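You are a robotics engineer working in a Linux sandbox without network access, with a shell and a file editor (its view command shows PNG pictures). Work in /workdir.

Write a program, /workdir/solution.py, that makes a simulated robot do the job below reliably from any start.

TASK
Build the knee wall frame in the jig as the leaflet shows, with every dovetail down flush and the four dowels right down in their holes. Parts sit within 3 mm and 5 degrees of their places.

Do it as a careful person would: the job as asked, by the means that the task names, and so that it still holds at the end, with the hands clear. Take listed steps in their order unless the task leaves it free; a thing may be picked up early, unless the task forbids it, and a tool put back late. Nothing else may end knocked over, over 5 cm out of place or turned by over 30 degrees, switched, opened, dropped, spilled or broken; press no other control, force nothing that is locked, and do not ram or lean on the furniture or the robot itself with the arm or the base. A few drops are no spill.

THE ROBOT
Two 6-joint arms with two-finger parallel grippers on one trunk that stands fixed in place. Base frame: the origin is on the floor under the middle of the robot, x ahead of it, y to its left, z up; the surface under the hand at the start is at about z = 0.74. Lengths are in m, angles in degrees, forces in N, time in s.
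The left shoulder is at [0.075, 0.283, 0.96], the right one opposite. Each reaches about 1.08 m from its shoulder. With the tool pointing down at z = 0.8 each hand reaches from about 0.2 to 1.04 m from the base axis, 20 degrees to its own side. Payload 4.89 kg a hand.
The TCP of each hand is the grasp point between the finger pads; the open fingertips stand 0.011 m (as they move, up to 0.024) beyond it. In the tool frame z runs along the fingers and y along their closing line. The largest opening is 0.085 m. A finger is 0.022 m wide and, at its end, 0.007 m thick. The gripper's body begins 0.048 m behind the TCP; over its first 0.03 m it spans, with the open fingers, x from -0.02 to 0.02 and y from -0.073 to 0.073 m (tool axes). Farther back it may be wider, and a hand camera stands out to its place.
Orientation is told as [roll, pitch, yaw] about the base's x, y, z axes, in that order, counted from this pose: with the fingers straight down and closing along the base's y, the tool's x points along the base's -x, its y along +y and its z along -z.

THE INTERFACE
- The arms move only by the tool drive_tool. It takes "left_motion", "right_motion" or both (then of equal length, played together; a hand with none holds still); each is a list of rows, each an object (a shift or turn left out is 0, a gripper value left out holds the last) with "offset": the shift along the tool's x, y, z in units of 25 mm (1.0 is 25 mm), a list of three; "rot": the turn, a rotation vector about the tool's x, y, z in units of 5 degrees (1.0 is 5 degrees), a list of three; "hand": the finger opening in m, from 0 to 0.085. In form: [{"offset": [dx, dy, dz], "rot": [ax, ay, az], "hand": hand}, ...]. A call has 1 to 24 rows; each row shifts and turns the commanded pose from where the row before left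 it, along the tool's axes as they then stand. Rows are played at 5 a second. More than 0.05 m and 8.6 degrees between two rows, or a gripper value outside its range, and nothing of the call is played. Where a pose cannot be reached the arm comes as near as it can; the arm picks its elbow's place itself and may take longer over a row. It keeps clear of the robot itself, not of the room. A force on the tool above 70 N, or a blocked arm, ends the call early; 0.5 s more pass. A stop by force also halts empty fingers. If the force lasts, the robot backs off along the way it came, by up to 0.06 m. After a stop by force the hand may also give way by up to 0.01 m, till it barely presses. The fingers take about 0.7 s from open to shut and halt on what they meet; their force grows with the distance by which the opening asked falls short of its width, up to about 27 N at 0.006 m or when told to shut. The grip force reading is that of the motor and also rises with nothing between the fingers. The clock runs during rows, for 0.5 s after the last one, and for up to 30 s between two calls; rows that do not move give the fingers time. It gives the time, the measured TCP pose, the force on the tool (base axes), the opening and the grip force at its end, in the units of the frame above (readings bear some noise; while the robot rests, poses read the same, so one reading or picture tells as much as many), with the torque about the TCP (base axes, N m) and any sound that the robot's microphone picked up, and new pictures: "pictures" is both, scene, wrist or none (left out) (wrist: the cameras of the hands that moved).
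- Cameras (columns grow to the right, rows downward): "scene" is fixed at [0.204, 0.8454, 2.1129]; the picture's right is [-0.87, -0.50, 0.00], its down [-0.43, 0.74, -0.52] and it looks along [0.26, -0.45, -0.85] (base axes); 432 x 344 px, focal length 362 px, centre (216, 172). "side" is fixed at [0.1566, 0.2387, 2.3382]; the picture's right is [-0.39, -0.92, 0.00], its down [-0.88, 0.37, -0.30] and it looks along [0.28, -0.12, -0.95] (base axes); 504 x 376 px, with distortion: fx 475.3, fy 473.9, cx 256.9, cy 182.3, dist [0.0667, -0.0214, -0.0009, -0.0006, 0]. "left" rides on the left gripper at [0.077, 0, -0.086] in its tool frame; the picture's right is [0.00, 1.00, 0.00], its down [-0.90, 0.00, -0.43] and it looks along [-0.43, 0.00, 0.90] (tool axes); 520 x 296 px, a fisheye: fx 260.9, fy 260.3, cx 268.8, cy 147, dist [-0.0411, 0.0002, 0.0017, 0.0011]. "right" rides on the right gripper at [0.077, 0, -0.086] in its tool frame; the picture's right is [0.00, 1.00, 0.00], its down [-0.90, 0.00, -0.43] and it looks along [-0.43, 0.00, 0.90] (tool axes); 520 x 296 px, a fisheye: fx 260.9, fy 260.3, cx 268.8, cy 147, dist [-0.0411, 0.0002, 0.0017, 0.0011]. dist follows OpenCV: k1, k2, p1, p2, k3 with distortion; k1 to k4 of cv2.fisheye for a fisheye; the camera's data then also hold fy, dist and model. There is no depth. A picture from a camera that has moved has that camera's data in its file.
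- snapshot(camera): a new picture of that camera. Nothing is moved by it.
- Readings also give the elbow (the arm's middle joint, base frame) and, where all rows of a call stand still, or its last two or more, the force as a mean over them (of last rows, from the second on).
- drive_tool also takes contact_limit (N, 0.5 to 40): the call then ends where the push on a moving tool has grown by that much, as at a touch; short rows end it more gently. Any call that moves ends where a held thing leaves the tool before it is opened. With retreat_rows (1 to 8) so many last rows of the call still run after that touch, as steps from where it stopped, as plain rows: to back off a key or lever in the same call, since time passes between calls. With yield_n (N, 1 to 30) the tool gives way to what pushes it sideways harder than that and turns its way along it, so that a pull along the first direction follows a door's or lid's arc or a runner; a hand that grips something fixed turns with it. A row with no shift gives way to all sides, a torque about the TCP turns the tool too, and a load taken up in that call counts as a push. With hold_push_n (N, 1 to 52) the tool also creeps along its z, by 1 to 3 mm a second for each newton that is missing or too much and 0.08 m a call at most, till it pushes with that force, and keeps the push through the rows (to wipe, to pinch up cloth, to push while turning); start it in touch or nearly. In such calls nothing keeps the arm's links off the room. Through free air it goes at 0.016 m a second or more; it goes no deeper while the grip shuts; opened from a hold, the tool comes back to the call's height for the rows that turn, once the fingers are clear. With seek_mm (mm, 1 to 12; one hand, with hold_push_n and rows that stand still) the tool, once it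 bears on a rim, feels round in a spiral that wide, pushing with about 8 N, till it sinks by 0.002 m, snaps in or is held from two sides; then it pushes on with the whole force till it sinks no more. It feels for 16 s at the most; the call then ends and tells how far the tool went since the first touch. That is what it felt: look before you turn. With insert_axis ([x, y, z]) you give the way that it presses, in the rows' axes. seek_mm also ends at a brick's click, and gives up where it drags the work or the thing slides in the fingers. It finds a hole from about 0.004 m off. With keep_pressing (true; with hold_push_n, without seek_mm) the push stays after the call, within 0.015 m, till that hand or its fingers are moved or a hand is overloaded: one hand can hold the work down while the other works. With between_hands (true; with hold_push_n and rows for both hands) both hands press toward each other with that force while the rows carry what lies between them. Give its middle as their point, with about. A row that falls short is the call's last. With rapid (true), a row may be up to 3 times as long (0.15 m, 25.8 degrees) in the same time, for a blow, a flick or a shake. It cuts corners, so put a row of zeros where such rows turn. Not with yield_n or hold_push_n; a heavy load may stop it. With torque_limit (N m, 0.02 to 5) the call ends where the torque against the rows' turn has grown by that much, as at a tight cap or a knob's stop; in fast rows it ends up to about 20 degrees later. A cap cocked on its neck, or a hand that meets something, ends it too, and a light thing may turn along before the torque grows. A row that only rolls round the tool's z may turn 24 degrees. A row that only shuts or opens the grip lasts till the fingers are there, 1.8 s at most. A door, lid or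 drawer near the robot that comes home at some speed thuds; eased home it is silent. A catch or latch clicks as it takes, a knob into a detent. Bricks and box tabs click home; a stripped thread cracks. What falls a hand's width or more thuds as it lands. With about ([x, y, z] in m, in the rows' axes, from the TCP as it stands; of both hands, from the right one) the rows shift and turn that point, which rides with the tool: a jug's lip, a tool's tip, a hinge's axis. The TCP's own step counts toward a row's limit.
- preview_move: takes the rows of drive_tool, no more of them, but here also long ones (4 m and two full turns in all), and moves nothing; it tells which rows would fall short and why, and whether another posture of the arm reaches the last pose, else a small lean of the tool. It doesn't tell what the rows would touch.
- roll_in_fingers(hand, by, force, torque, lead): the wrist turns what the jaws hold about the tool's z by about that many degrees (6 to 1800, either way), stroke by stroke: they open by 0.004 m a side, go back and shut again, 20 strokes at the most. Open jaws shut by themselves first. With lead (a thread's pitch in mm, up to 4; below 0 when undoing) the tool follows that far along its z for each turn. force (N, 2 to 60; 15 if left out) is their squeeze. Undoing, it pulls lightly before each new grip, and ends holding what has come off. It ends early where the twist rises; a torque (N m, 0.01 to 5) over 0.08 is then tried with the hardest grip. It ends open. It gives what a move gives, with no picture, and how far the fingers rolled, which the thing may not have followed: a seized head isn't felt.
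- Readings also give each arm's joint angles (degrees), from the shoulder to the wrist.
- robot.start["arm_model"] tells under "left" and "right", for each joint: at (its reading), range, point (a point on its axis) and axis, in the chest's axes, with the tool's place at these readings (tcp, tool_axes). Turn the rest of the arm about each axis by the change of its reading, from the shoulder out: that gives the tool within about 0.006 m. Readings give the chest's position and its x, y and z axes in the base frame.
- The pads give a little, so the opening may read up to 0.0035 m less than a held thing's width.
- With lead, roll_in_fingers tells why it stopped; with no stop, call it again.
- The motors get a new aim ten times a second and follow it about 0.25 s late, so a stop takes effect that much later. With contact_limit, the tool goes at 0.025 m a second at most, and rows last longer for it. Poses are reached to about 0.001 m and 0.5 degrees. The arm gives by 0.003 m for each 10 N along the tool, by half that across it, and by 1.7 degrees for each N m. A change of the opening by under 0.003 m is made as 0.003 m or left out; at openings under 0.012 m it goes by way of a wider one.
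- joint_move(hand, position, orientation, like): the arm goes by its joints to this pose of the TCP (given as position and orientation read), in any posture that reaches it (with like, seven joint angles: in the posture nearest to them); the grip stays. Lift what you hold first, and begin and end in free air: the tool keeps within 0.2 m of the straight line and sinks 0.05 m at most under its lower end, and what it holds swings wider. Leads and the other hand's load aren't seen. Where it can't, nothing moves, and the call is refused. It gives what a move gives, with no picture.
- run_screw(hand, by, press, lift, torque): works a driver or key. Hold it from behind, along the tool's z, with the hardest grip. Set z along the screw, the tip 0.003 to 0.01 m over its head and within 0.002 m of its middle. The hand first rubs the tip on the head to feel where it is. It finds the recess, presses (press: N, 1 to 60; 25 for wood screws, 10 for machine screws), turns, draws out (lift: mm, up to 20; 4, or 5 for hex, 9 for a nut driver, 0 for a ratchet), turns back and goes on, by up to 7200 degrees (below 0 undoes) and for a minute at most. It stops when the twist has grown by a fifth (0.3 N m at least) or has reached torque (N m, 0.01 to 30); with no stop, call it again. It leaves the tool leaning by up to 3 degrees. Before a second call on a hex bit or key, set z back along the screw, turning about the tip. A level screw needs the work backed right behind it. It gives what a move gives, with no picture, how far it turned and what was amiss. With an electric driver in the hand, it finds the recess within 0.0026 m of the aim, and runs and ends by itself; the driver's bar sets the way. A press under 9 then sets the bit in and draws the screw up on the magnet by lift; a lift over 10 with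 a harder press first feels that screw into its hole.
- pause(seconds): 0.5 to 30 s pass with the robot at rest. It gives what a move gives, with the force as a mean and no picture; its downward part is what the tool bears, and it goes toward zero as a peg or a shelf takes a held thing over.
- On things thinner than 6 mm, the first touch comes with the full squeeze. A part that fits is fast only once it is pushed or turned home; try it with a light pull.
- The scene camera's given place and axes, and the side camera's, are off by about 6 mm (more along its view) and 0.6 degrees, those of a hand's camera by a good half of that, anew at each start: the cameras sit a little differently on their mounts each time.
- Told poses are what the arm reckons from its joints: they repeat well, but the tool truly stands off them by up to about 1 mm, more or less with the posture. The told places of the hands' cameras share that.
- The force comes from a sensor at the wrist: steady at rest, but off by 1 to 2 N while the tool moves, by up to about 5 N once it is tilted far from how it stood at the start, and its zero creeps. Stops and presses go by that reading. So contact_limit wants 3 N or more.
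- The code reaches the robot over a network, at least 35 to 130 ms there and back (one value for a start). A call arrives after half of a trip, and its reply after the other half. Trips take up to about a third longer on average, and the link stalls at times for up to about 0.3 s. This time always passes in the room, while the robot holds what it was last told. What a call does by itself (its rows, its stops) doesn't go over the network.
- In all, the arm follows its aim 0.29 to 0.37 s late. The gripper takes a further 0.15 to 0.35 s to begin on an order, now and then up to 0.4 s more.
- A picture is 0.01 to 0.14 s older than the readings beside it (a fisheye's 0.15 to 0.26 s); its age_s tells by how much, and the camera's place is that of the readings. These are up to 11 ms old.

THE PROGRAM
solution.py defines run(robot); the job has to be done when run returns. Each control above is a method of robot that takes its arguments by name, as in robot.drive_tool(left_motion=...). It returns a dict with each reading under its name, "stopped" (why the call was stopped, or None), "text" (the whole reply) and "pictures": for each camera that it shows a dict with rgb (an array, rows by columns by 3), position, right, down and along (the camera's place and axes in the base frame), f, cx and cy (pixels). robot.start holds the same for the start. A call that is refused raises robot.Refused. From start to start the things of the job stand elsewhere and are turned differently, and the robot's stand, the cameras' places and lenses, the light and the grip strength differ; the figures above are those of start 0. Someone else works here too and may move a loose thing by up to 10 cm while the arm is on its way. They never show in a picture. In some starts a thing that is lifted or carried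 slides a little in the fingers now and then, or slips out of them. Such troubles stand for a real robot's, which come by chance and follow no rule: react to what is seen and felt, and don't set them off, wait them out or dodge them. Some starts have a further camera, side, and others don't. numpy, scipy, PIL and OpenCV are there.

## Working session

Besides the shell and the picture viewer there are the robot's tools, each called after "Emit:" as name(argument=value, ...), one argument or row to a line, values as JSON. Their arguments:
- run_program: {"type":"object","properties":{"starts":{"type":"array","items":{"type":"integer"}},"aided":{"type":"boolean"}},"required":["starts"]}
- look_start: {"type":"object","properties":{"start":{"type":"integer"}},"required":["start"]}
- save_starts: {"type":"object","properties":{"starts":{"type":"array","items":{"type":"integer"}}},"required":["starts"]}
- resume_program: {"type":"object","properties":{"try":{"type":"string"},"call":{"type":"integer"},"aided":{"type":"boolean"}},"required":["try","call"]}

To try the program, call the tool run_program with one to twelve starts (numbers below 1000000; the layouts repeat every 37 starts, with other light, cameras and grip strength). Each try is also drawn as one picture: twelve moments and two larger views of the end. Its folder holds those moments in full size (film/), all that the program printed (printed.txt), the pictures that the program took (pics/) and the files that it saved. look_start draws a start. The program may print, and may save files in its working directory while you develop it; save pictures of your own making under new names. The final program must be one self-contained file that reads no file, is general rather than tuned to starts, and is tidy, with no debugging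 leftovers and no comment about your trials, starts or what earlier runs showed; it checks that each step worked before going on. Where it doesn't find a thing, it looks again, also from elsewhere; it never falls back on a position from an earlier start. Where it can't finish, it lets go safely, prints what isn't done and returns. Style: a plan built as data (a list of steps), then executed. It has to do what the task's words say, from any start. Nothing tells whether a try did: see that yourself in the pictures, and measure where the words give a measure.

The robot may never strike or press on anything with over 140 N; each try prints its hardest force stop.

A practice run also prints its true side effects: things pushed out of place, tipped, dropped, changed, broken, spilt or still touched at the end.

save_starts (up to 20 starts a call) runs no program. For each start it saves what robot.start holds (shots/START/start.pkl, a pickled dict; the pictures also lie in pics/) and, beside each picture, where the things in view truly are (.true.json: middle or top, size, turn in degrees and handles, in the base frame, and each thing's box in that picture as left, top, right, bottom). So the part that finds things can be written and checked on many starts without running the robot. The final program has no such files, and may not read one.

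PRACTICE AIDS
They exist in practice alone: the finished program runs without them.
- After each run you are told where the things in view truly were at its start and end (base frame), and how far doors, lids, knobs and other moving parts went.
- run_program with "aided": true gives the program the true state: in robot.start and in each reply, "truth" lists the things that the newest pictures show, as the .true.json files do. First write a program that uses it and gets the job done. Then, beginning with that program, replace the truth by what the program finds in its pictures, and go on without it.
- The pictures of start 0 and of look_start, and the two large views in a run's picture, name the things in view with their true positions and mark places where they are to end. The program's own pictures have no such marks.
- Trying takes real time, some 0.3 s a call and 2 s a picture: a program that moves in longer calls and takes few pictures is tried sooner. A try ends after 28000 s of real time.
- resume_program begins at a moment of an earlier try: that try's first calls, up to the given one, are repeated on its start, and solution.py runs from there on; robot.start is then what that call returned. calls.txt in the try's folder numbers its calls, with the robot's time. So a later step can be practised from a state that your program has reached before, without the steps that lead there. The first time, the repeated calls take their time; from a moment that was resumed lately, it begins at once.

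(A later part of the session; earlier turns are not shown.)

```bash
cd /workdir; cat src/c_arm.py; sed -n 285,300p src/d_job.py
```

```text
# ---------------------------------------------------------------- arms

class Setback(Exception):
    """A step did not go as it should."""


def backed_off(tool, distance):
    return tool @ pose(z=-distance)


def yaw_and_lean(tool):
    """Splits the tool's orientation into a turn about the vertical and a lean (a rotation vector)."""
    x, y, z, w = Rotation.from_matrix((tool @ FINGERS_DOWN)[:3, :3]).as_quat()
    yaw = np.degrees(2 * np.arctan2(z, w))
    return yaw, twist_between(pose(yaw=yaw), tool @ FINGERS_DOWN)[3:]


class Arm:
    """One arm with its gripper and camera. Both arms share the robot's latest reply."""

    def __init__(self, robot, name, reply):
        self.robot, self.name, self.reply = robot, name, reply
        self.side = 1 if name == "left" else -1
        self.camera = Camera(np.eye(4), np.ones(3))
        model = robot.start["arm_model"][name]
        self.real_joints = np.any(model["axis"], axis=1)
        self.axes = unit(np.array(model["axis"])[self.real_joints])
        self.pivots = np.array(model["point"])[self.real_joints] + reply["chest position"]
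        self.rest = np.array(model["at"])[self.real_joints]
        self.limits = np.array(model["range"])[self.real_joints] + (4, -4)
        self.limits[2, 0] = 18
        self.rest_tool = compose(np.array(model["tool_axes"]).T, np.add(model["tcp"], reply["chest position"]))

    def reading(self, name):
        return self.reply[f"{self.name}_{name}"]

    @property
    def tool(self):
        return pose(*self.reading("position"), *self.reading("orientation")) @ FINGERS_DOWN

    def joints_for(self, tool):
        """Joint angles for a tool pose, and whether they reach it with the arm clear of the table."""
        joints, weight = self.rest.copy(), np.array([1, 1, 1, 0.005, 0.005, 0.005])
        for _ in range(30):
            chain, axes, pivots = np.eye(4), [], []
            for axis, pivot, angle in zip(self.axes, self.pivots, joints - self.rest):
                axes.append(chain[:3, :3] @ axis)
                pivots.append(apply(chain, pivot))
                turn = cv2.Rodrigues(axis * np.radians(angle))[0]
                chain = chain @ compose(turn, pivot - turn @ pivot)
            now = chain @ self.rest_tool
            error = (twist_between(now, tool).reshape(2, 3) @ now[:3, :3].T).ravel() * weight
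            if np.abs(error).max() < 2e-4:
                break
            jacobian = np.c_[np.radians(np.cross(axes, now[:3, 3] - pivots)), axes].T * weight[:, None]
            change = np.linalg.solve(jacobian.T @ jacobian + 3e-8 * np.eye(6), jacobian.T @ error)
            joints += change * min(1, 30 / np.abs(change).max())
            joints[2] = max(joints[2], 3)
        joints[5] = wrap(joints[5])
        within = np.all((joints > self.limits[:, 0]) & (joints < self.limits[:, 1]))
        return joints, bool(within and np.min(pivots[:5], axis=0)[2] > LOWEST_WRIST and np.abs(error).max() < 2e-4)

    def stretch(self, tool):
        """How far the wrist is from the shoulder; infinite where it is too near the trunk or the other arm."""
        wrist = tool[:3, 3] - HAND_LENGTH * tool[:3, 2]
        clear = wrist[0] > max(NEAREST_WRIST, 0.03 - self.side * wrist[1])
        return np.linalg.norm(wrist - self.pivots[0]) if clear else np.inf

    def reaches(self, *tools):
        return all(self.stretch(tool) < FULL_STRETCH for tool in tools) and all(self.joints_for(tool)[1] for tool in tools)

    def _line(self, start, goal, stride):
        """Poses on a straight line, turning the way round that the last joint allows."""
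        (yaw, lean), (goal_yaw, goal_lean) = yaw_and_lean(start), yaw_and_lean(goal)
        sense = -np.sign(self.axes[5] @ self.rest_tool[:3, 2])
        wrist_turn = sense * (self.joints_for(goal)[0][5] - self.joints_for(start)[0][5])
        turn, shift = wrist_turn + wrap(goal_yaw - yaw - wrist_turn), goal[:3, 3] - start[:3, 3]
        count = max(np.linalg.norm(shift) / stride, np.hypot(turn, np.linalg.norm(goal_lean - lean)) / 7.5, 1)
        return [pose(*start[:3, 3] + k * shift, yaw=yaw + k * turn)
                @ twisted(np.r_[0, 0, 0, lean + k * (goal_lean - lean)]) @ FINGERS_DOWN
                for k in np.linspace(0, 1, int(np.ceil(count)) + 1)[1:]]

    def path(self, goals, stride):
        poses = [self.tool]
        for goal in goals:
            poses += self._line(poses[-1], goal, stride)
        return poses

    def _drive(self, rows, **options):
        try:
            self.reply.update(self.robot.drive_tool(**{f"{self.name}_motion": rows}, **options))
        except self.robot.Refused as refusal:
            raise Setback(f"the {self.name} arm refused a move: {refusal}") from refusal
        return self.reply["stopped"]

    def _follow(self, goals, stride, opening=None, **options):
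        """Goes through the goals and tells why it stopped early, if it did."""
        path = self.path(goals, stride)
        twists = [twist_between(*pair) for pair in zip(path, path[1:] + path[-1:])]
        rows = [{"offset": (twist[:3] / 0.025).tolist(), "rot": (twist[3:] / 5).tolist()} for twist in twists]
        if opening is not None:
            rows[0]["hand"] = opening
        for first in range(0, len(rows), 24):
            stopped = self._drive(rows[first:first + 24], **options)
            if stopped:
                return stopped
        return None

    def move(self, *goals, stride=0.04, opening=None):
        stopped = self._follow(goals, stride, opening)
        if stopped:
            raise Setback(f"the {self.name} arm was stopped: {stopped}")

    def settle(self, goal):
        """Moves to the goal and takes up what error is left."""
        for _ in range(3):
            self.move(goal, stride=0.02)
            error = np.abs(twist_between(self.tool, goal))
            if error[:3].max() < 0.0007 and error[3:].max() < 0.4:
                return
        if error[:3].max() > 0.003 or error[3:].max() > 1.5:
            raise Setback(f"the {self.name} arm does not get to its goal")

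    def feel(self, *goals, force, stride=0.003):
        """Moves gently through the goals and tells whether something stopped it."""
        return bool(self._follow(goals, stride, contact_limit=force))

    def set_fingers(self, opening):
        self._drive([{"hand": opening}, {}])

    def look(self):
        self._drive([{}], pictures="wrist")
        return View(self.camera, self.reply["pictures"][self.name], self.tool, self.reading("finger_gap"))

    def rise(self):
        """Draws the empty hand back along its fingers and takes it up, drawn in where its reach demands."""
        if self.tool[2, 3] < TRAVEL_HEIGHT - 0.01:
            clear = backed_off(self.tool, min(0.05, TRAVEL_HEIGHT - self.tool[2, 3]))
            goal = raised(clear, TRAVEL_HEIGHT - clear[2, 3])
            while not self.reaches(goal) and goal[0, 3] > 0.6:
                goal = pose(x=-0.02) @ goal
            self.move(clear, goal)
class Builder:
    def __init__(self, robot, plan):
        reply = dict(robot.start)
        self.arms = [Arm(robot, name, reply) for name in ("right", "left")]
        self.bench, self.todo, self.carrying = Bench(self.arms), list(plan), None
        self.leads, self.searches = [], 0

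    # Getting about

    def travel(self, arm, goal, opening=None):
        """Goes straight to the goal, or by way of places nearer to the robot if the leaflet or the reach demands."""
        points, route = hand_points(WIDE_OPEN), self.carrying
        if route and route.arm is arm:
            points = np.vstack([points, apply(route.grip, bulk(route.shape))])
        else:
            arm.rise()
```

```bash
cd /workdir/tmp; (python3 cover.py 0 timber > ct0b.txt 2>&1 &) ; (python3 cover.py 1 timber > ct1b.txt 2>&1 &); sleep 2
```

```text
(no output)
```

Emit:
run_program(
  starts=[113,124,125,126,127,128,129,130,131,132,133,134],
  aided=true,
)

```text
start 113: the program ran to its end; ended at 805 s after 369 calls; force stops 0; side effects: none; picture: runs/022_start113/film.png
truly, at the start (base frame, m): wall plate middle [0.636, 0.307, 0.772], turned -179.0 degrees; wall plate middle [0.606, -0.323, 0.772], turned 1.0 degrees; end stud middle [0.529, 0.465, 0.772], turned 5.0 degrees; end stud middle [0.552, -0.387, 0.772], turned -3.0 degrees; jamb stud middle [0.569, 0.375, 0.772], turned 4.0 degrees; jamb stud middle [0.589, -0.463, 0.772], turned 3.0 degrees; hatch rail middle [0.552, 0.614, 0.772], turned -1.0 degrees; hatch rail middle [0.651, -0.595, 0.772], turned -178.0 degrees; dovetailed nogging middle [0.737, 0.602, 0.771], turned 135.0 degrees; dovetailed nogging middle [0.855, -0.467, 0.771], turned -14.0 degrees; jack stud middle [0.86, 0.571, 0.771], turned 73.0 degrees; jack stud middle [0.455, -0.578, 0.771], turned 124.0 degrees; locating dowel middle [0.895, -0.063, 0.777], turned -90.0 degrees; locating dowel middle [0.895, -0.108, 0.777], turned -90.0 degrees; locating dowel middle [0.895, -0.153, 0.777], turned -90.0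 degrees; locating dowel middle [0.895, -0.198, 0.777], turned -90.0 degrees
truly, at the end (base frame, m): wall plate middle [0.806, 0.0, 0.784], turned 90.0 degrees; wall plate middle [0.444, 0.0, 0.784], turned -90.0 degrees; end stud middle [0.625, 0.221, 0.784], turned 0.0 degrees; end stud middle [0.625, -0.221, 0.784], turned -180.0 degrees; jamb stud middle [0.625, 0.101, 0.784], turned 0.0 degrees; jamb stud middle [0.625, -0.101, 0.784], turned -180.0 degrees; hatch rail middle [0.537, 0.0, 0.784], turned -90.0 degrees; hatch rail middle [0.713, 0.0, 0.784], turned 90.0 degrees; dovetailed nogging middle [0.625, 0.161, 0.783], turned -90.0 degrees; dovetailed nogging middle [0.625, -0.161, 0.783], turned 90.0 degrees; jack stud middle [0.759, 0.0, 0.783], turned 0.0 degrees; jack stud middle [0.49, 0.0, 0.783], turned 180.0 degrees; locating dowel middle [0.814, 0.162, 0.807], turned -90.0 degrees; locating dowel middle [0.436, 0.162, 0.807], turned -70.0 degrees; locating dowel middle [0.814, -0.16, 0.807], turned -90.0 degrees; locating dowel middle [0.437, -0.16, 0.807], turned -116.0 degrees
Setback: the fingers met something on the way to the hatch rail.
The frame is built and dowelled.

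start 124: the program ran to its end; ended at 878 s after 403 calls; force stops 0; side effects: none; picture: runs/022_start124/film.png
truly, at the start (base frame, m): wall plate middle [0.65, 0.323, 0.772], turned -179.0 degrees; wall plate middle [0.685, -0.335, 0.772], turned 2.0 degrees; end stud middle [0.668, 0.475, 0.772], turned -172.0 degrees; end stud middle [0.58, -0.397, 0.772], turned 0.0 degrees; jamb stud middle [0.58, 0.397, 0.772], turned 0.0 degrees; jamb stud middle [0.615, -0.624, 0.772], turned 5.0 degrees; hatch rail middle [0.516, 0.624, 0.772], turned -180.0 degrees; hatch rail middle [0.743, -0.525, 0.772], turned 12.0 degrees; dovetailed nogging middle [0.685, 0.574, 0.771], turned -8.0 degrees; dovetailed nogging middle [0.905, -0.449, 0.771], turned 4.0 degrees; jack stud middle [0.932, 0.569, 0.771], turned 49.0 degrees; jack stud middle [0.522, -0.508, 0.771], turned -155.0 degrees; locating dowel middle [0.895, -0.063, 0.777], turned -90.0 degrees; locating dowel middle [0.895, -0.108, 0.777], turned -90.0 degrees; locating dowel middle [0.895, -0.153, 0.777], turned -90.0 degrees; locating dowel middle [0.895, -0.198, 0.777], turned -90.0 degrees
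truly, at the end (base frame, m): wall plate middle [0.444, 0.0, 0.784], turned -90.0 degrees; wall plate middle [0.806, -0.001, 0.784], turned 90.0 degrees; end stud middle [0.624, -0.222, 0.784], turned 180.0 degrees; end stud middle [0.625, 0.22, 0.784], turned 0.0 degrees; jamb stud middle [0.625, 0.101, 0.784], turned 0.0 degrees; jamb stud middle [0.625, -0.102, 0.784], turned -180.0 degrees; hatch rail middle [0.537, 0.0, 0.784], turned -90.0 degrees; hatch rail middle [0.713, -0.001, 0.784], turned 90.0 degrees; dovetailed nogging middle [0.625, 0.16, 0.783], turned 90.0 degrees; dovetailed nogging middle [0.625, -0.162, 0.783], turned 90.0 degrees; jack stud middle [0.759, -0.001, 0.783], turned 0.0 degrees; jack stud middle [0.491, 0.0, 0.783], turned -180.0 degrees; locating dowel middle [0.814, 0.16, 0.807], turned -90.0 degrees; locating dowel middle [0.436, 0.161, 0.807], turned -86.0 degrees; locating dowel middle [0.814, -0.161, 0.807], turned -63.0 degrees; locating dowel middle [0.436, -0.161, 0.807], turned -65.0 degrees
Setback: the left arm was stopped: stopped in row 8 (left hand): the held thing left the tool; the commanded pose is now the measured one.
The frame is built and dowelled.

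start 125: the program ran to its end; ended at 814 s after 376 calls; force stops 0; side effects: none; picture: runs/022_start125/film.png
truly, at the start (base frame, m): wall plate middle [0.656, 0.407, 0.772], turned -2.0 degrees; wall plate middle [0.631, -0.192, 0.772], turned -1.0 degrees; end stud middle [0.592, 0.575, 0.772], turned 1.0 degrees; end stud middle [0.573, -0.273, 0.772], turned -6.0 degrees; jamb stud middle [0.625, 0.492, 0.772], turned -3.0 degrees; jamb stud middle [0.688, -0.362, 0.772], turned 3.0 degrees; hatch rail middle [0.5, 0.643, 0.772], turned 0.0 degrees; hatch rail middle [0.783, -0.467, 0.772], turned 155.0 degrees; dovetailed nogging middle [0.588, 0.715, 0.771], turned -15.0 degrees; dovetailed nogging middle [1.028, -0.164, 0.771], turned 131.0 degrees; jack stud middle [0.768, 0.673, 0.771], turned -109.0 degrees; jack stud middle [0.5, -0.499, 0.771], turned 138.0 degrees; locating dowel middle [0.895, 0.037, 0.777], turned -90.0 degrees; locating dowel middle [0.895, -0.008, 0.777], turned -90.0 degrees; locating dowel middle [0.895, -0.053, 0.777], turned -90.0 degrees; locating dowel middle [0.895, -0.098, 0.777], turned -90.0 degrees
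truly, at the end (base frame, m): wall plate middle [0.806, 0.1, 0.784], turned 90.0 degrees; wall plate middle [0.444, 0.1, 0.784], turned -90.0 degrees; end stud middle [0.625, 0.321, 0.784], turned 0.0 degrees; end stud middle [0.625, -0.121, 0.784], turned -180.0 degrees; jamb stud middle [0.625, 0.201, 0.784], turned 0.0 degrees; jamb stud middle [0.626, -0.001, 0.784], turned -180.0 degrees; hatch rail middle [0.537, 0.1, 0.784], turned -90.0 degrees; hatch rail middle [0.713, 0.1, 0.784], turned 90.0 degrees; dovetailed nogging middle [0.625, 0.261, 0.783], turned 90.0 degrees; dovetailed nogging middle [0.625, -0.061, 0.783], turned 90.0 degrees; jack stud middle [0.76, 0.1, 0.783], turned -180.0 degrees; jack stud middle [0.49, 0.1, 0.783], turned -180.0 degrees; locating dowel middle [0.814, 0.261, 0.807], turned -90.0 degrees; locating dowel middle [0.436, 0.261, 0.807], turned -90.0 degrees; locating dowel middle [0.814, -0.061, 0.807], turned -90.0 degrees; locating dowel middle [0.436, -0.062, 0.807], turned -90.0 degrees
Setback: the nogging is not in the fingers.
The frame is built and dowelled.

start 126: the program ran to its end; ended at 887 s after 402 calls; force stops 0; side effects: none; picture: runs/022_start126/film.png
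truly, at the start (base frame, m): wall plate middle [0.663, 0.304, 0.772], turned -179.0 degrees; wall plate middle [0.67, -0.328, 0.772], turned -1.0 degrees; end stud middle [0.608, 0.476, 0.772], turned 4.0 degrees; end stud middle [0.629, -0.395, 0.772], turned 1.0 degrees; jamb stud middle [0.615, 0.372, 0.772], turned -3.0 degrees; jamb stud middle [0.682, -0.472, 0.772], turned 4.0 degrees; hatch rail middle [0.553, 0.583, 0.772], turned 167.0 degrees; hatch rail middle [0.587, -0.622, 0.772], turned -178.0 degrees; dovetailed nogging middle [0.868, 0.596, 0.771], turned 171.0 degrees; dovetailed nogging middle [0.96, -0.445, 0.771], turned -145.0 degrees; jack stud middle [0.969, 0.482, 0.771], turned 85.0 degrees; jack stud middle [0.535, -0.55, 0.771], turned 18.0 degrees; locating dowel middle [0.945, -0.063, 0.777], turned -90.0 degrees; locating dowel middle [0.945, -0.108, 0.777], turned -90.0 degrees; locating dowel middle [0.945, -0.153, 0.777], turned -90.0 degrees; locating dowel middle [0.945, -0.198, 0.777], turned -90.0 degrees
truly, at the end (base frame, m): wall plate middle [0.494, 0.0, 0.784], turned -90.0 degrees; wall plate middle [0.856, 0.0, 0.784], turned 90.0 degrees; end stud middle [0.675, 0.221, 0.784], turned 0.0 degrees; end stud middle [0.675, -0.221, 0.784], turned -180.0 degrees; jamb stud middle [0.675, 0.1, 0.784], turned 0.0 degrees; jamb stud middle [0.675, -0.102, 0.784], turned 180.0 degrees; hatch rail middle [0.763, -0.001, 0.784], turned 90.0 degrees; hatch rail middle [0.587, 0.0, 0.784], turned -90.0 degrees; dovetailed nogging middle [0.675, 0.161, 0.783], turned 90.0 degrees; dovetailed nogging middle [0.675, -0.161, 0.783], turned 90.0 degrees; jack stud middle [0.809, 0.0, 0.783], turned 0.0 degrees; jack stud middle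 [0.541, 0.0, 0.783], turned 0.0 degrees; locating dowel middle [0.864, 0.161, 0.807], turned -150.0 degrees; locating dowel middle [0.486, 0.161, 0.807], turned -90.0 degrees; locating dowel middle [0.864, -0.161, 0.807], turned -90.0 degrees; locating dowel middle [0.487, -0.161, 0.807], turned -90.0 degrees
Setback: the nogging is not in the fingers.
Setback: the left arm was stopped: stopped in row 9 (left hand): the held thing left the tool; the commanded pose is now the measured one.
The frame is built and dowelled.

start 127: the program ran to its end; ended at 758 s after 345 calls; force stops 0; side effects: none; picture: runs/022_start127/film.png
truly, at the start (base frame, m): wall plate middle [0.539, 0.338, 0.772], turned -179.0 degrees; wall plate middle [0.549, -0.32, 0.772], turned -3.0 degrees; end stud middle [0.469, 0.476, 0.772], turned -2.0 degrees; end stud middle [0.47, -0.394, 0.772], turned -2.0 degrees; jamb stud middle [0.475, 0.394, 0.772], turned 0.0 degrees; jamb stud middle [0.443, -0.459, 0.772], turned -2.0 degrees; hatch rail middle [0.41, 0.578, 0.772], turned -156.0 degrees; hatch rail middle [0.644, -0.605, 0.772], turned -6.0 degrees; dovetailed nogging middle [0.694, 0.585, 0.771], turned 49.0 degrees; dovetailed nogging middle [0.936, -0.32, 0.771], turned 68.0 degrees; jack stud middle [0.731, 0.449, 0.771], turned -156.0 degrees; jack stud middle [0.368, -0.548, 0.771], turned -14.0 degrees; locating dowel middle [0.795, -0.063, 0.777], turned -90.0 degrees; locating dowel middle [0.795, -0.108, 0.777], turned -90.0 degrees; locating dowel middle [0.795, -0.153, 0.777], turned -90.0 degrees; locating dowel middle [0.795, -0.198, 0.777], turned -90.0 degrees
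truly, at the end (base frame, m): wall plate middle [0.344, 0.0, 0.784], turned -90.0 degrees; wall plate middle [0.706, -0.001, 0.784], turned 90.0 degrees; end stud middle [0.525, 0.221, 0.784], turned 0.0 degrees; end stud middle [0.526, -0.221, 0.784], turned 180.0 degrees; jamb stud middle [0.526, 0.1, 0.784], turned 0.0 degrees; jamb stud middle [0.525, -0.102, 0.784], turned 180.0 degrees; hatch rail middle [0.437, 0.0, 0.784], turned -90.0 degrees; hatch rail middle [0.614, -0.001, 0.784], turned 90.0 degrees; dovetailed nogging middle [0.525, 0.161, 0.783], turned -90.0 degrees; dovetailed nogging middle [0.526, -0.161, 0.783], turned -90.0 degrees; jack stud middle [0.66, -0.001, 0.783], turned 180.0 degrees; jack stud middle [0.391, 0.0, 0.783], turned 0.0 degrees; locating dowel middle [0.336, 0.161, 0.807], turned -90.0 degrees; locating dowel middle [0.714, 0.16, 0.807], turned -90.0 degrees; locating dowel middle [0.714, -0.162, 0.807], turned -89.0 degrees; locating dowel middle [0.336, -0.161, 0.807], turned -90.0 degrees
The frame is built and dowelled.

start 128: the program ran to its end; ended at 739 s after 354 calls; force stops 0; side effects: none; picture: runs/022_start128/film.png
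truly, at the start (base frame, m): wall plate middle [0.565, 0.445, 0.772], turned -179.0 degrees; wall plate middle [0.588, -0.156, 0.772], turned 4.0 degrees; end stud middle [0.507, 0.625, 0.772], turned 2.0 degrees; end stud middle [0.558, -0.259, 0.772], turned 0.0 degrees; jamb stud middle [0.503, 0.535, 0.772], turned 6.0 degrees; jamb stud middle [0.51, -0.315, 0.772], turned -1.0 degrees; hatch rail middle [0.46, 0.745, 0.772], turned 10.0 degrees; hatch rail middle [0.614, -0.38, 0.772], turned 4.0 degrees; dovetailed nogging middle [0.812, 0.71, 0.771], turned 40.0 degrees; dovetailed nogging middle [0.803, -0.311, 0.771], turned 105.0 degrees; jack stud middle [0.682, 0.771, 0.771], turned 33.0 degrees; jack stud middle [0.556, -0.469, 0.771], turned -135.0 degrees; locating dowel middle [0.845, 0.087, 0.777], turned -90.0 degrees; locating dowel middle [0.845, 0.042, 0.777], turned -90.0 degrees; locating dowel middle [0.845, -0.003, 0.777], turned -90.0 degrees; locating dowel middle [0.845, -0.048, 0.777], turned -90.0 degrees
truly, at the end (base frame, m): wall plate middle [0.756, 0.15, 0.784], turned 90.0 degrees; wall plate middle [0.394, 0.15, 0.784], turned -90.0 degrees; end stud middle [0.574, 0.371, 0.784], turned 0.0 degrees; end stud middle [0.576, -0.071, 0.784], turned -180.0 degrees; jamb stud middle [0.575, 0.251, 0.784], turned 0.0 degrees; jamb stud middle [0.575, 0.049, 0.784], turned 180.0 degrees; hatch rail middle [0.487, 0.15, 0.784], turned -90.0 degrees; hatch rail middle [0.663, 0.149, 0.784], turned 90.0 degrees; dovetailed nogging middle [0.575, 0.311, 0.783], turned -90.0 degrees; dovetailed nogging middle [0.576, -0.011, 0.783], turned 90.0 degrees; jack stud middle [0.71, 0.149, 0.783], turned 0.0 degrees; jack stud middle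 [0.44, 0.15, 0.783], turned 180.0 degrees; locating dowel middle [0.764, 0.311, 0.807], turned -91.0 degrees; locating dowel middle [0.765, -0.011, 0.807], turned -90.0 degrees; locating dowel middle [0.386, 0.311, 0.807], turned -90.0 degrees; locating dowel middle [0.387, -0.011, 0.807], turned -90.0 degrees
The frame is built and dowelled.

start 129: the program ran to its end; ended at 604 s after 228 calls; force stops 0; side effects: none; picture: runs/022_start129/film.png
truly, at the start (base frame, m): wall plate middle [0.658, 0.462, 0.772], turned 175.0 degrees; wall plate middle [0.644, -0.15, 0.772], turned -2.0 degrees; end stud middle [0.562, 0.647, 0.772], turned -4.0 degrees; end stud middle [0.582, -0.228, 0.772], turned 1.0 degrees; jamb stud middle [0.579, 0.541, 0.772], turned 0.0 degrees; jamb stud middle [0.61, -0.304, 0.772], turned 1.0 degrees; hatch rail middle [0.519, 0.766, 0.772], turned 4.0 degrees; hatch rail middle [0.928, -0.293, 0.772], turned -128.0 degrees; dovetailed nogging middle [0.684, 0.749, 0.771], turned 56.0 degrees; dovetailed nogging middle [0.74, -0.404, 0.771], turned -15.0 degrees; jack stud middle [0.835, 0.572, 0.771], turned -167.0 degrees; jack stud middle [0.579, -0.405, 0.771], turned -79.0 degrees; locating dowel middle [0.895, 0.087, 0.777], turned -90.0 degrees; locating dowel middle [0.895, 0.042, 0.777], turned -90.0 degrees; locating dowel middle [0.895, -0.003, 0.777], turned -90.0 degrees; locating dowel middle [0.895, -0.048, 0.777], turned -90.0 degrees
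truly, at the end (base frame, m): wall plate middle [0.662, 0.484, 0.759], turned 175.0 degrees; wall plate middle [0.644, -0.15, 0.772], turned -2.0 degrees; end stud middle [0.562, 0.647, 0.772], turned -4.0 degrees; end stud middle [0.582, -0.228, 0.772], turned 1.0 degrees; jamb stud middle [0.579, 0.549, 0.772], turned -4.0 degrees; jamb stud middle [0.61, -0.304, 0.772], turned 1.0 degrees; hatch rail middle [0.519, 0.766, 0.772], turned 4.0 degrees; hatch rail middle [0.928, -0.293, 0.772], turned -128.0 degrees; dovetailed nogging middle [0.684, 0.749, 0.771], turned 56.0 degrees; dovetailed nogging middle [0.74, -0.404, 0.771], turned -15.0 degrees; jack stud middle [0.835, 0.572, 0.771], turned -167.0 degrees; jack stud middle [0.579, -0.405, 0.771], turned -79.0 degrees; locating dowel middle [0.895, 0.087, 0.777], turned -90.0 degrees; locating dowel middle [0.895, 0.042, 0.777], turned -90.0 degrees; locating dowel middle [0.895, -0.003, 0.777], turned -90.0 degrees; locating dowel middle [0.895, -0.048, 0.777], turned -90.0 degrees
Setback: the left arm was stopped: stopped in row 5 (left hand): the held thing left the tool; the commanded pose is now the measured one.
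Setback: there is no way to take the wall plate from where it lies.
Setback: there is no way to take the wall plate from where it lies.
Setback: there is no way to take the wall plate from where it lies.
Setback: there is no way to take the wall plate from where it lies.
Setback: there is no way to take the wall plate from where it lies.
Setback: there is no way to take the wall plate from where it lies.
Setback: there is no way to take the wall plate from where it lies.
Setback: there is no way to take the wall plate from where it lies.
Setback: there is no way to take the wall plate from where it lies.
Not done: wall plate at (+0.181, +0.000) in the jig.
Not done: wall plate at (-0.181, +0.000) in the jig.
Not done: end stud at (+0.000, -0.221) in the jig.
Not done: end stud at (+0.000, +0.221) in the jig.
Not done: jamb stud at (+0.000, -0.101) in the jig.
Not done: jamb stud at (+0.000, +0.101) in the jig.
Not done: nogging at (+0.000, -0.161) in the jig.
Not done: nogging at (+0.000, +0.161) in the jig.
Not done: hatch rail at (+0.088, +0.000) in the jig.
Not done: hatch rail at (-0.088, +0.000) in the jig.
Not done: jack stud at (+0.135, +0.000) in the jig.
Not done: jack stud at (-0.135, +0.000) in the jig.
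Not done: dowel at (-0.189, -0.161) in the jig.
Not done: dowel at (+0.189, -0.161) in the jig.
Not done: dowel at (+0.189, +0.161) in the jig.
Not done: dowel at (-0.189, +0.161) in the jig.

start 130: the program ran to its end; ended at 852 s after 381 calls; force stops 0; side effects: none; picture: runs/022_start130/film.png
truly, at the start (base frame, m): wall plate middle [0.687, 0.313, 0.772], turned 175.0 degrees; wall plate middle [0.704, -0.311, 0.772], turned -5.0 degrees; end stud middle [0.651, 0.476, 0.772], turned 4.0 degrees; end stud middle [0.685, -0.41, 0.772], turned -1.0 degrees; jamb stud middle [0.609, 0.396, 0.772], turned -2.0 degrees; jamb stud middle [0.642, -0.468, 0.772], turned 0.0 degrees; hatch rail middle [0.568, 0.609, 0.772], turned 148.0 degrees; hatch rail middle [0.792, -0.582, 0.772], turned -2.0 degrees; dovetailed nogging middle [0.774, 0.6, 0.771], turned 34.0 degrees; dovetailed nogging middle [0.972, -0.461, 0.771], turned -150.0 degrees; jack stud middle [0.9, 0.428, 0.771], turned -13.0 degrees; jack stud middle [0.576, -0.558, 0.771], turned 176.0 degrees; locating dowel middle [0.945, -0.063, 0.777], turned -90.0 degrees; locating dowel middle [0.945, -0.108, 0.777], turned -90.0 degrees; locating dowel middle [0.945, -0.153, 0.777], turned -90.0 degrees; locating dowel middle [0.945, -0.198, 0.777], turned -90.0 degrees
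truly, at the end (base frame, m): wall plate middle [0.856, 0.001, 0.784], turned 90.0 degrees; wall plate middle [0.494, 0.0, 0.784], turned -90.0 degrees; end stud middle [0.675, 0.222, 0.784], turned 0.0 degrees; end stud middle [0.676, -0.22, 0.784], turned -180.0 degrees; jamb stud middle [0.675, 0.102, 0.784], turned 0.0 degrees; jamb stud middle [0.675, -0.101, 0.784], turned -180.0 degrees; hatch rail middle [0.763, 0.001, 0.784], turned 90.0 degrees; hatch rail middle [0.587, 0.0, 0.784], turned -90.0 degrees; dovetailed nogging middle [0.675, 0.162, 0.783], turned -90.0 degrees; dovetailed nogging middle [0.676, -0.16, 0.783], turned 90.0 degrees; jack stud middle [0.81, 0.001, 0.783], turned 0.0 degrees; jack stud middle [0.541, 0.0, 0.783], turned -180.0 degrees; locating dowel middle [0.864, 0.162, 0.807], turned -90.0 degrees; locating dowel middle [0.486, 0.161, 0.807], turned -90.0 degrees; locating dowel middle [0.864, -0.16, 0.807], turned -90.0 degrees; locating dowel middle [0.485, -0.161, 0.807], turned -90.0 degrees
Setback: the fingers met something on the way to the hatch rail.
Setback: the dowel is not seen in its place.
The frame is built and dowelled.

start 131: the program ran to its end; ended at 740 s after 347 calls; force stops 0; side effects: none; picture: runs/022_start131/film.png
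truly, at the start (base frame, m): wall plate middle [0.56, 0.311, 0.772], turned -179.0 degrees; wall plate middle [0.558, -0.317, 0.772], turned -4.0 degrees; end stud middle [0.516, 0.469, 0.772], turned -1.0 degrees; end stud middle [0.543, -0.402, 0.772], turned -2.0 degrees; jamb stud middle [0.536, 0.403, 0.772], turned 2.0 degrees; jamb stud middle [0.476, -0.471, 0.772], turned 1.0 degrees; hatch rail middle [0.491, 0.565, 0.772], turned 154.0 degrees; hatch rail middle [0.485, -0.598, 0.772], turned -4.0 degrees; dovetailed nogging middle [0.77, 0.584, 0.771], turned 143.0 degrees; dovetailed nogging middle [0.869, -0.323, 0.771], turned 105.0 degrees; jack stud middle [0.79, 0.403, 0.771], turned -41.0 degrees; jack stud middle [0.751, -0.525, 0.771], turned 37.0 degrees; locating dowel middle [0.845, -0.063, 0.777], turned -90.0 degrees; locating dowel middle [0.845, -0.108, 0.777], turned -90.0 degrees; locating dowel middle [0.845, -0.153, 0.777], turned -90.0 degrees; locating dowel middle [0.845, -0.198, 0.777], turned -90.0 degrees
truly, at the end (base frame, m): wall plate middle [0.756, 0.001, 0.784], turned 90.0 degrees; wall plate middle [0.394, 0.0, 0.784], turned -90.0 degrees; end stud middle [0.574, 0.222, 0.784], turned 0.0 degrees; end stud middle [0.575, -0.221, 0.784], turned -180.0 degrees; jamb stud middle [0.575, 0.101, 0.784], turned 0.0 degrees; jamb stud middle [0.575, -0.101, 0.784], turned -180.0 degrees; hatch rail middle [0.663, 0.0, 0.784], turned 90.0 degrees; hatch rail middle [0.487, 0.0, 0.784], turned -90.0 degrees; dovetailed nogging middle [0.575, 0.162, 0.783], turned 90.0 degrees; dovetailed nogging middle [0.575, -0.16, 0.783], turned 90.0 degrees; jack stud middle [0.71, 0.0, 0.783], turned 0.0 degrees; jack stud middle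 [0.441, 0.0, 0.783], turned 0.0 degrees; locating dowel middle [0.764, 0.162, 0.807], turned -90.0 degrees; locating dowel middle [0.386, 0.161, 0.807], turned -70.0 degrees; locating dowel middle [0.765, -0.161, 0.807], turned -90.0 degrees; locating dowel middle [0.386, -0.161, 0.807], turned -90.0 degrees
The frame is built and dowelled.

start 132: the program ran to its end; ended at 1450 s after 679 calls; force stops 0; side effects: knee dowel2 on the floor; picture: runs/022_start132/film.png
truly, at the start (base frame, m): wall plate middle [0.656, 0.33, 0.772], turned -179.0 degrees; wall plate middle [0.651, -0.31, 0.772], turned 0.0 degrees; end stud middle [0.632, 0.478, 0.772], turned 1.0 degrees; end stud middle [0.642, -0.4, 0.772], turned 1.0 degrees; jamb stud middle [0.544, 0.412, 0.772], turned -1.0 degrees; jamb stud middle [0.555, -0.474, 0.772], turned 0.0 degrees; hatch rail middle [0.519, 0.543, 0.772], turned 2.0 degrees; hatch rail middle [0.69, -0.579, 0.772], turned -169.0 degrees; dovetailed nogging middle [0.884, 0.499, 0.771], turned 7.0 degrees; dovetailed nogging middle [0.98, -0.332, 0.771], turned 69.0 degrees; jack stud middle [0.706, 0.585, 0.771], turned 3.0 degrees; jack stud middle [0.504, -0.605, 0.771], turned -56.0 degrees; locating dowel middle [0.895, -0.063, 0.777], turned -90.0 degrees; locating dowel middle [0.895, -0.108, 0.777], turned -90.0 degrees; locating dowel middle [0.895, -0.153, 0.777], turned -90.0 degrees; locating dowel middle [0.895, -0.198, 0.777], turned -90.0 degrees
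truly, at the end (base frame, m): wall plate middle [0.444, 0.001, 0.784], turned -90.0 degrees; wall plate middle [0.806, -0.001, 0.784], turned 90.0 degrees; end stud middle [0.625, 0.221, 0.784], turned 0.0 degrees; end stud middle [0.625, -0.221, 0.784], turned 180.0 degrees; jamb stud middle [0.625, 0.101, 0.784], turned 0.0 degrees; jamb stud middle [0.625, -0.101, 0.784], turned 180.0 degrees; hatch rail middle [0.537, 0.0, 0.784], turned -90.0 degrees; hatch rail middle [0.713, 0.0, 0.784], turned 90.0 degrees; dovetailed nogging middle [0.625, 0.161, 0.783], turned 90.0 degrees; dovetailed nogging middle [0.625, -0.162, 0.783], turned -90.0 degrees; jack stud middle [0.76, -0.001, 0.783], turned 0.0 degrees; jack stud middle [0.49, 0.0, 0.783], turned 0.0 degrees; locating dowel middle [0.814, 0.16, 0.807], turned -90.0 degrees; locating dowel middle [0.194, 0.212, 0.006], turned -19.0 degrees; locating dowel middle [0.814, -0.162, 0.807], turned -90.0 degrees; locating dowel middle [0.436, -0.161, 0.807], turned -90.0 degrees
Setback: the right arm was stopped: stopped in row 5 (right hand): the held thing left the tool; the commanded pose is now the measured one.
Setback: the left arm was stopped: stopped in row 8 (left hand): the held thing left the tool; the commanded pose is now the measured one.
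Setback: the dowel is not seen in its place.
Setback: no dowel is to be seen.
Setback: no dowel is to be seen.
Setback: no dowel is to be seen.
Not done: dowel at (-0.189, +0.161) in the jig.

start 133: the program ran to its end; ended at 818 s after 354 calls; force stops 0; side effects: none; picture: runs/022_start133/film.png
truly, at the start (base frame, m): wall plate middle [0.565, 0.319, 0.772], turned 176.0 degrees; wall plate middle [0.614, -0.301, 0.772], turned 3.0 degrees; end stud middle [0.498, 0.475, 0.772], turned -1.0 degrees; end stud middle [0.497, -0.376, 0.772], turned 3.0 degrees; jamb stud middle [0.555, 0.401, 0.772], turned -1.0 degrees; jamb stud middle [0.553, -0.473, 0.772], turned 6.0 degrees; hatch rail middle [0.419, 0.575, 0.772], turned 161.0 degrees; hatch rail middle [0.59, -0.585, 0.772], turned -178.0 degrees; dovetailed nogging middle [0.784, 0.483, 0.771], turned -78.0 degrees; dovetailed nogging middle [0.987, -0.388, 0.771], turned -102.0 degrees; jack stud middle [0.635, 0.577, 0.771], turned 17.0 degrees; jack stud middle [0.397, -0.615, 0.771], turned -146.0 degrees; locating dowel middle [0.845, -0.108, 0.777], turned -90.0 degrees; locating dowel middle [0.845, -0.153, 0.777], turned -90.0 degrees; locating dowel middle [0.845, -0.198, 0.777], turned -90.0 degrees
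truly, at the end (base frame, m): wall plate middle [0.394, 0.0, 0.784], turned -90.0 degrees; wall plate middle [0.756, 0.0, 0.784], turned 90.0 degrees; end stud middle [0.575, 0.221, 0.784], turned 0.0 degrees; end stud middle [0.575, -0.221, 0.784], turned -180.0 degrees; jamb stud middle [0.575, 0.101, 0.784], turned 0.0 degrees; jamb stud middle [0.576, -0.101, 0.784], turned -180.0 degrees; hatch rail middle [0.663, 0.0, 0.784], turned 90.0 degrees; hatch rail middle [0.487, 0.0, 0.784], turned -90.0 degrees; dovetailed nogging middle [0.575, 0.161, 0.783], turned 90.0 degrees; dovetailed nogging middle [0.575, -0.162, 0.783], turned 90.0 degrees; jack stud middle [0.71, 0.0, 0.783], turned 0.0 degrees; jack stud middle [0.441, 0.0, 0.783], turned -180.0 degrees; locating dowel middle [0.764, 0.161, 0.807], turned -90.0 degrees; locating dowel middle [0.386, 0.161, 0.807], turned -70.0 degrees; locating dowel middle [0.764, -0.161, 0.807], turned -90.0 degrees; locating dowel middle [0.386, -0.161, 0.807], turned -89.0 degrees
The frame is built and dowelled.

start 134: the program ran to its end; ended at 771 s after 352 calls; force stops 0; side effects: none; picture: runs/022_start134/film.png
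truly, at the start (base frame, m): wall plate middle [0.561, 0.368, 0.772], turned 176.0 degrees; wall plate middle [0.69, -0.269, 0.772], turned 1.0 degrees; end stud middle [0.543, 0.522, 0.772], turned -1.0 degrees; end stud middle [0.528, -0.336, 0.772], turned 0.0 degrees; jamb stud middle [0.518, 0.451, 0.772], turned -1.0 degrees; jamb stud middle [0.536, -0.403, 0.772], turned 0.0 degrees; hatch rail middle [0.452, 0.648, 0.772], turned -36.0 degrees; hatch rail middle [0.641, -0.525, 0.772], turned -155.0 degrees; dovetailed nogging middle [0.61, 0.628, 0.771], turned -141.0 degrees; dovetailed nogging middle [0.814, -0.385, 0.771], turned 141.0 degrees; jack stud middle [0.785, 0.547, 0.771], turned 96.0 degrees; jack stud middle [0.428, -0.5, 0.771], turned -3.0 degrees; locating dowel middle [0.845, -0.013, 0.777], turned -90.0 degrees; locating dowel middle [0.845, -0.058, 0.777], turned -90.0 degrees; locating dowel middle [0.845, -0.103, 0.777], turned -90.0 degrees; locating dowel middle [0.845, -0.148, 0.777], turned -90.0 degrees
truly, at the end (base frame, m): wall plate middle [0.394, 0.05, 0.784], turned -90.0 degrees; wall plate middle [0.756, 0.05, 0.784], turned 90.0 degrees; end stud middle [0.575, 0.271, 0.784], turned 0.0 degrees; end stud middle [0.575, -0.171, 0.784], turned -180.0 degrees; jamb stud middle [0.575, 0.151, 0.784], turned 0.0 degrees; jamb stud middle [0.575, -0.051, 0.784], turned -180.0 degrees; hatch rail middle [0.487, 0.05, 0.784], turned -90.0 degrees; hatch rail middle [0.663, 0.051, 0.784], turned 90.0 degrees; dovetailed nogging middle [0.575, 0.211, 0.783], turned 90.0 degrees; dovetailed nogging middle [0.575, -0.111, 0.783], turned 90.0 degrees; jack stud middle [0.709, 0.05, 0.783], turned -180.0 degrees; jack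 stud middle [0.44, 0.05, 0.783], turned 0.0 degrees; locating dowel middle [0.764, 0.211, 0.807], turned -90.0 degrees; locating dowel middle [0.386, 0.211, 0.807], turned -90.0 degrees; locating dowel middle [0.764, -0.11, 0.807], turned -90.0 degrees; locating dowel middle [0.387, -0.111, 0.807], turned -90.0 degrees
The frame is built and dowelled.
```

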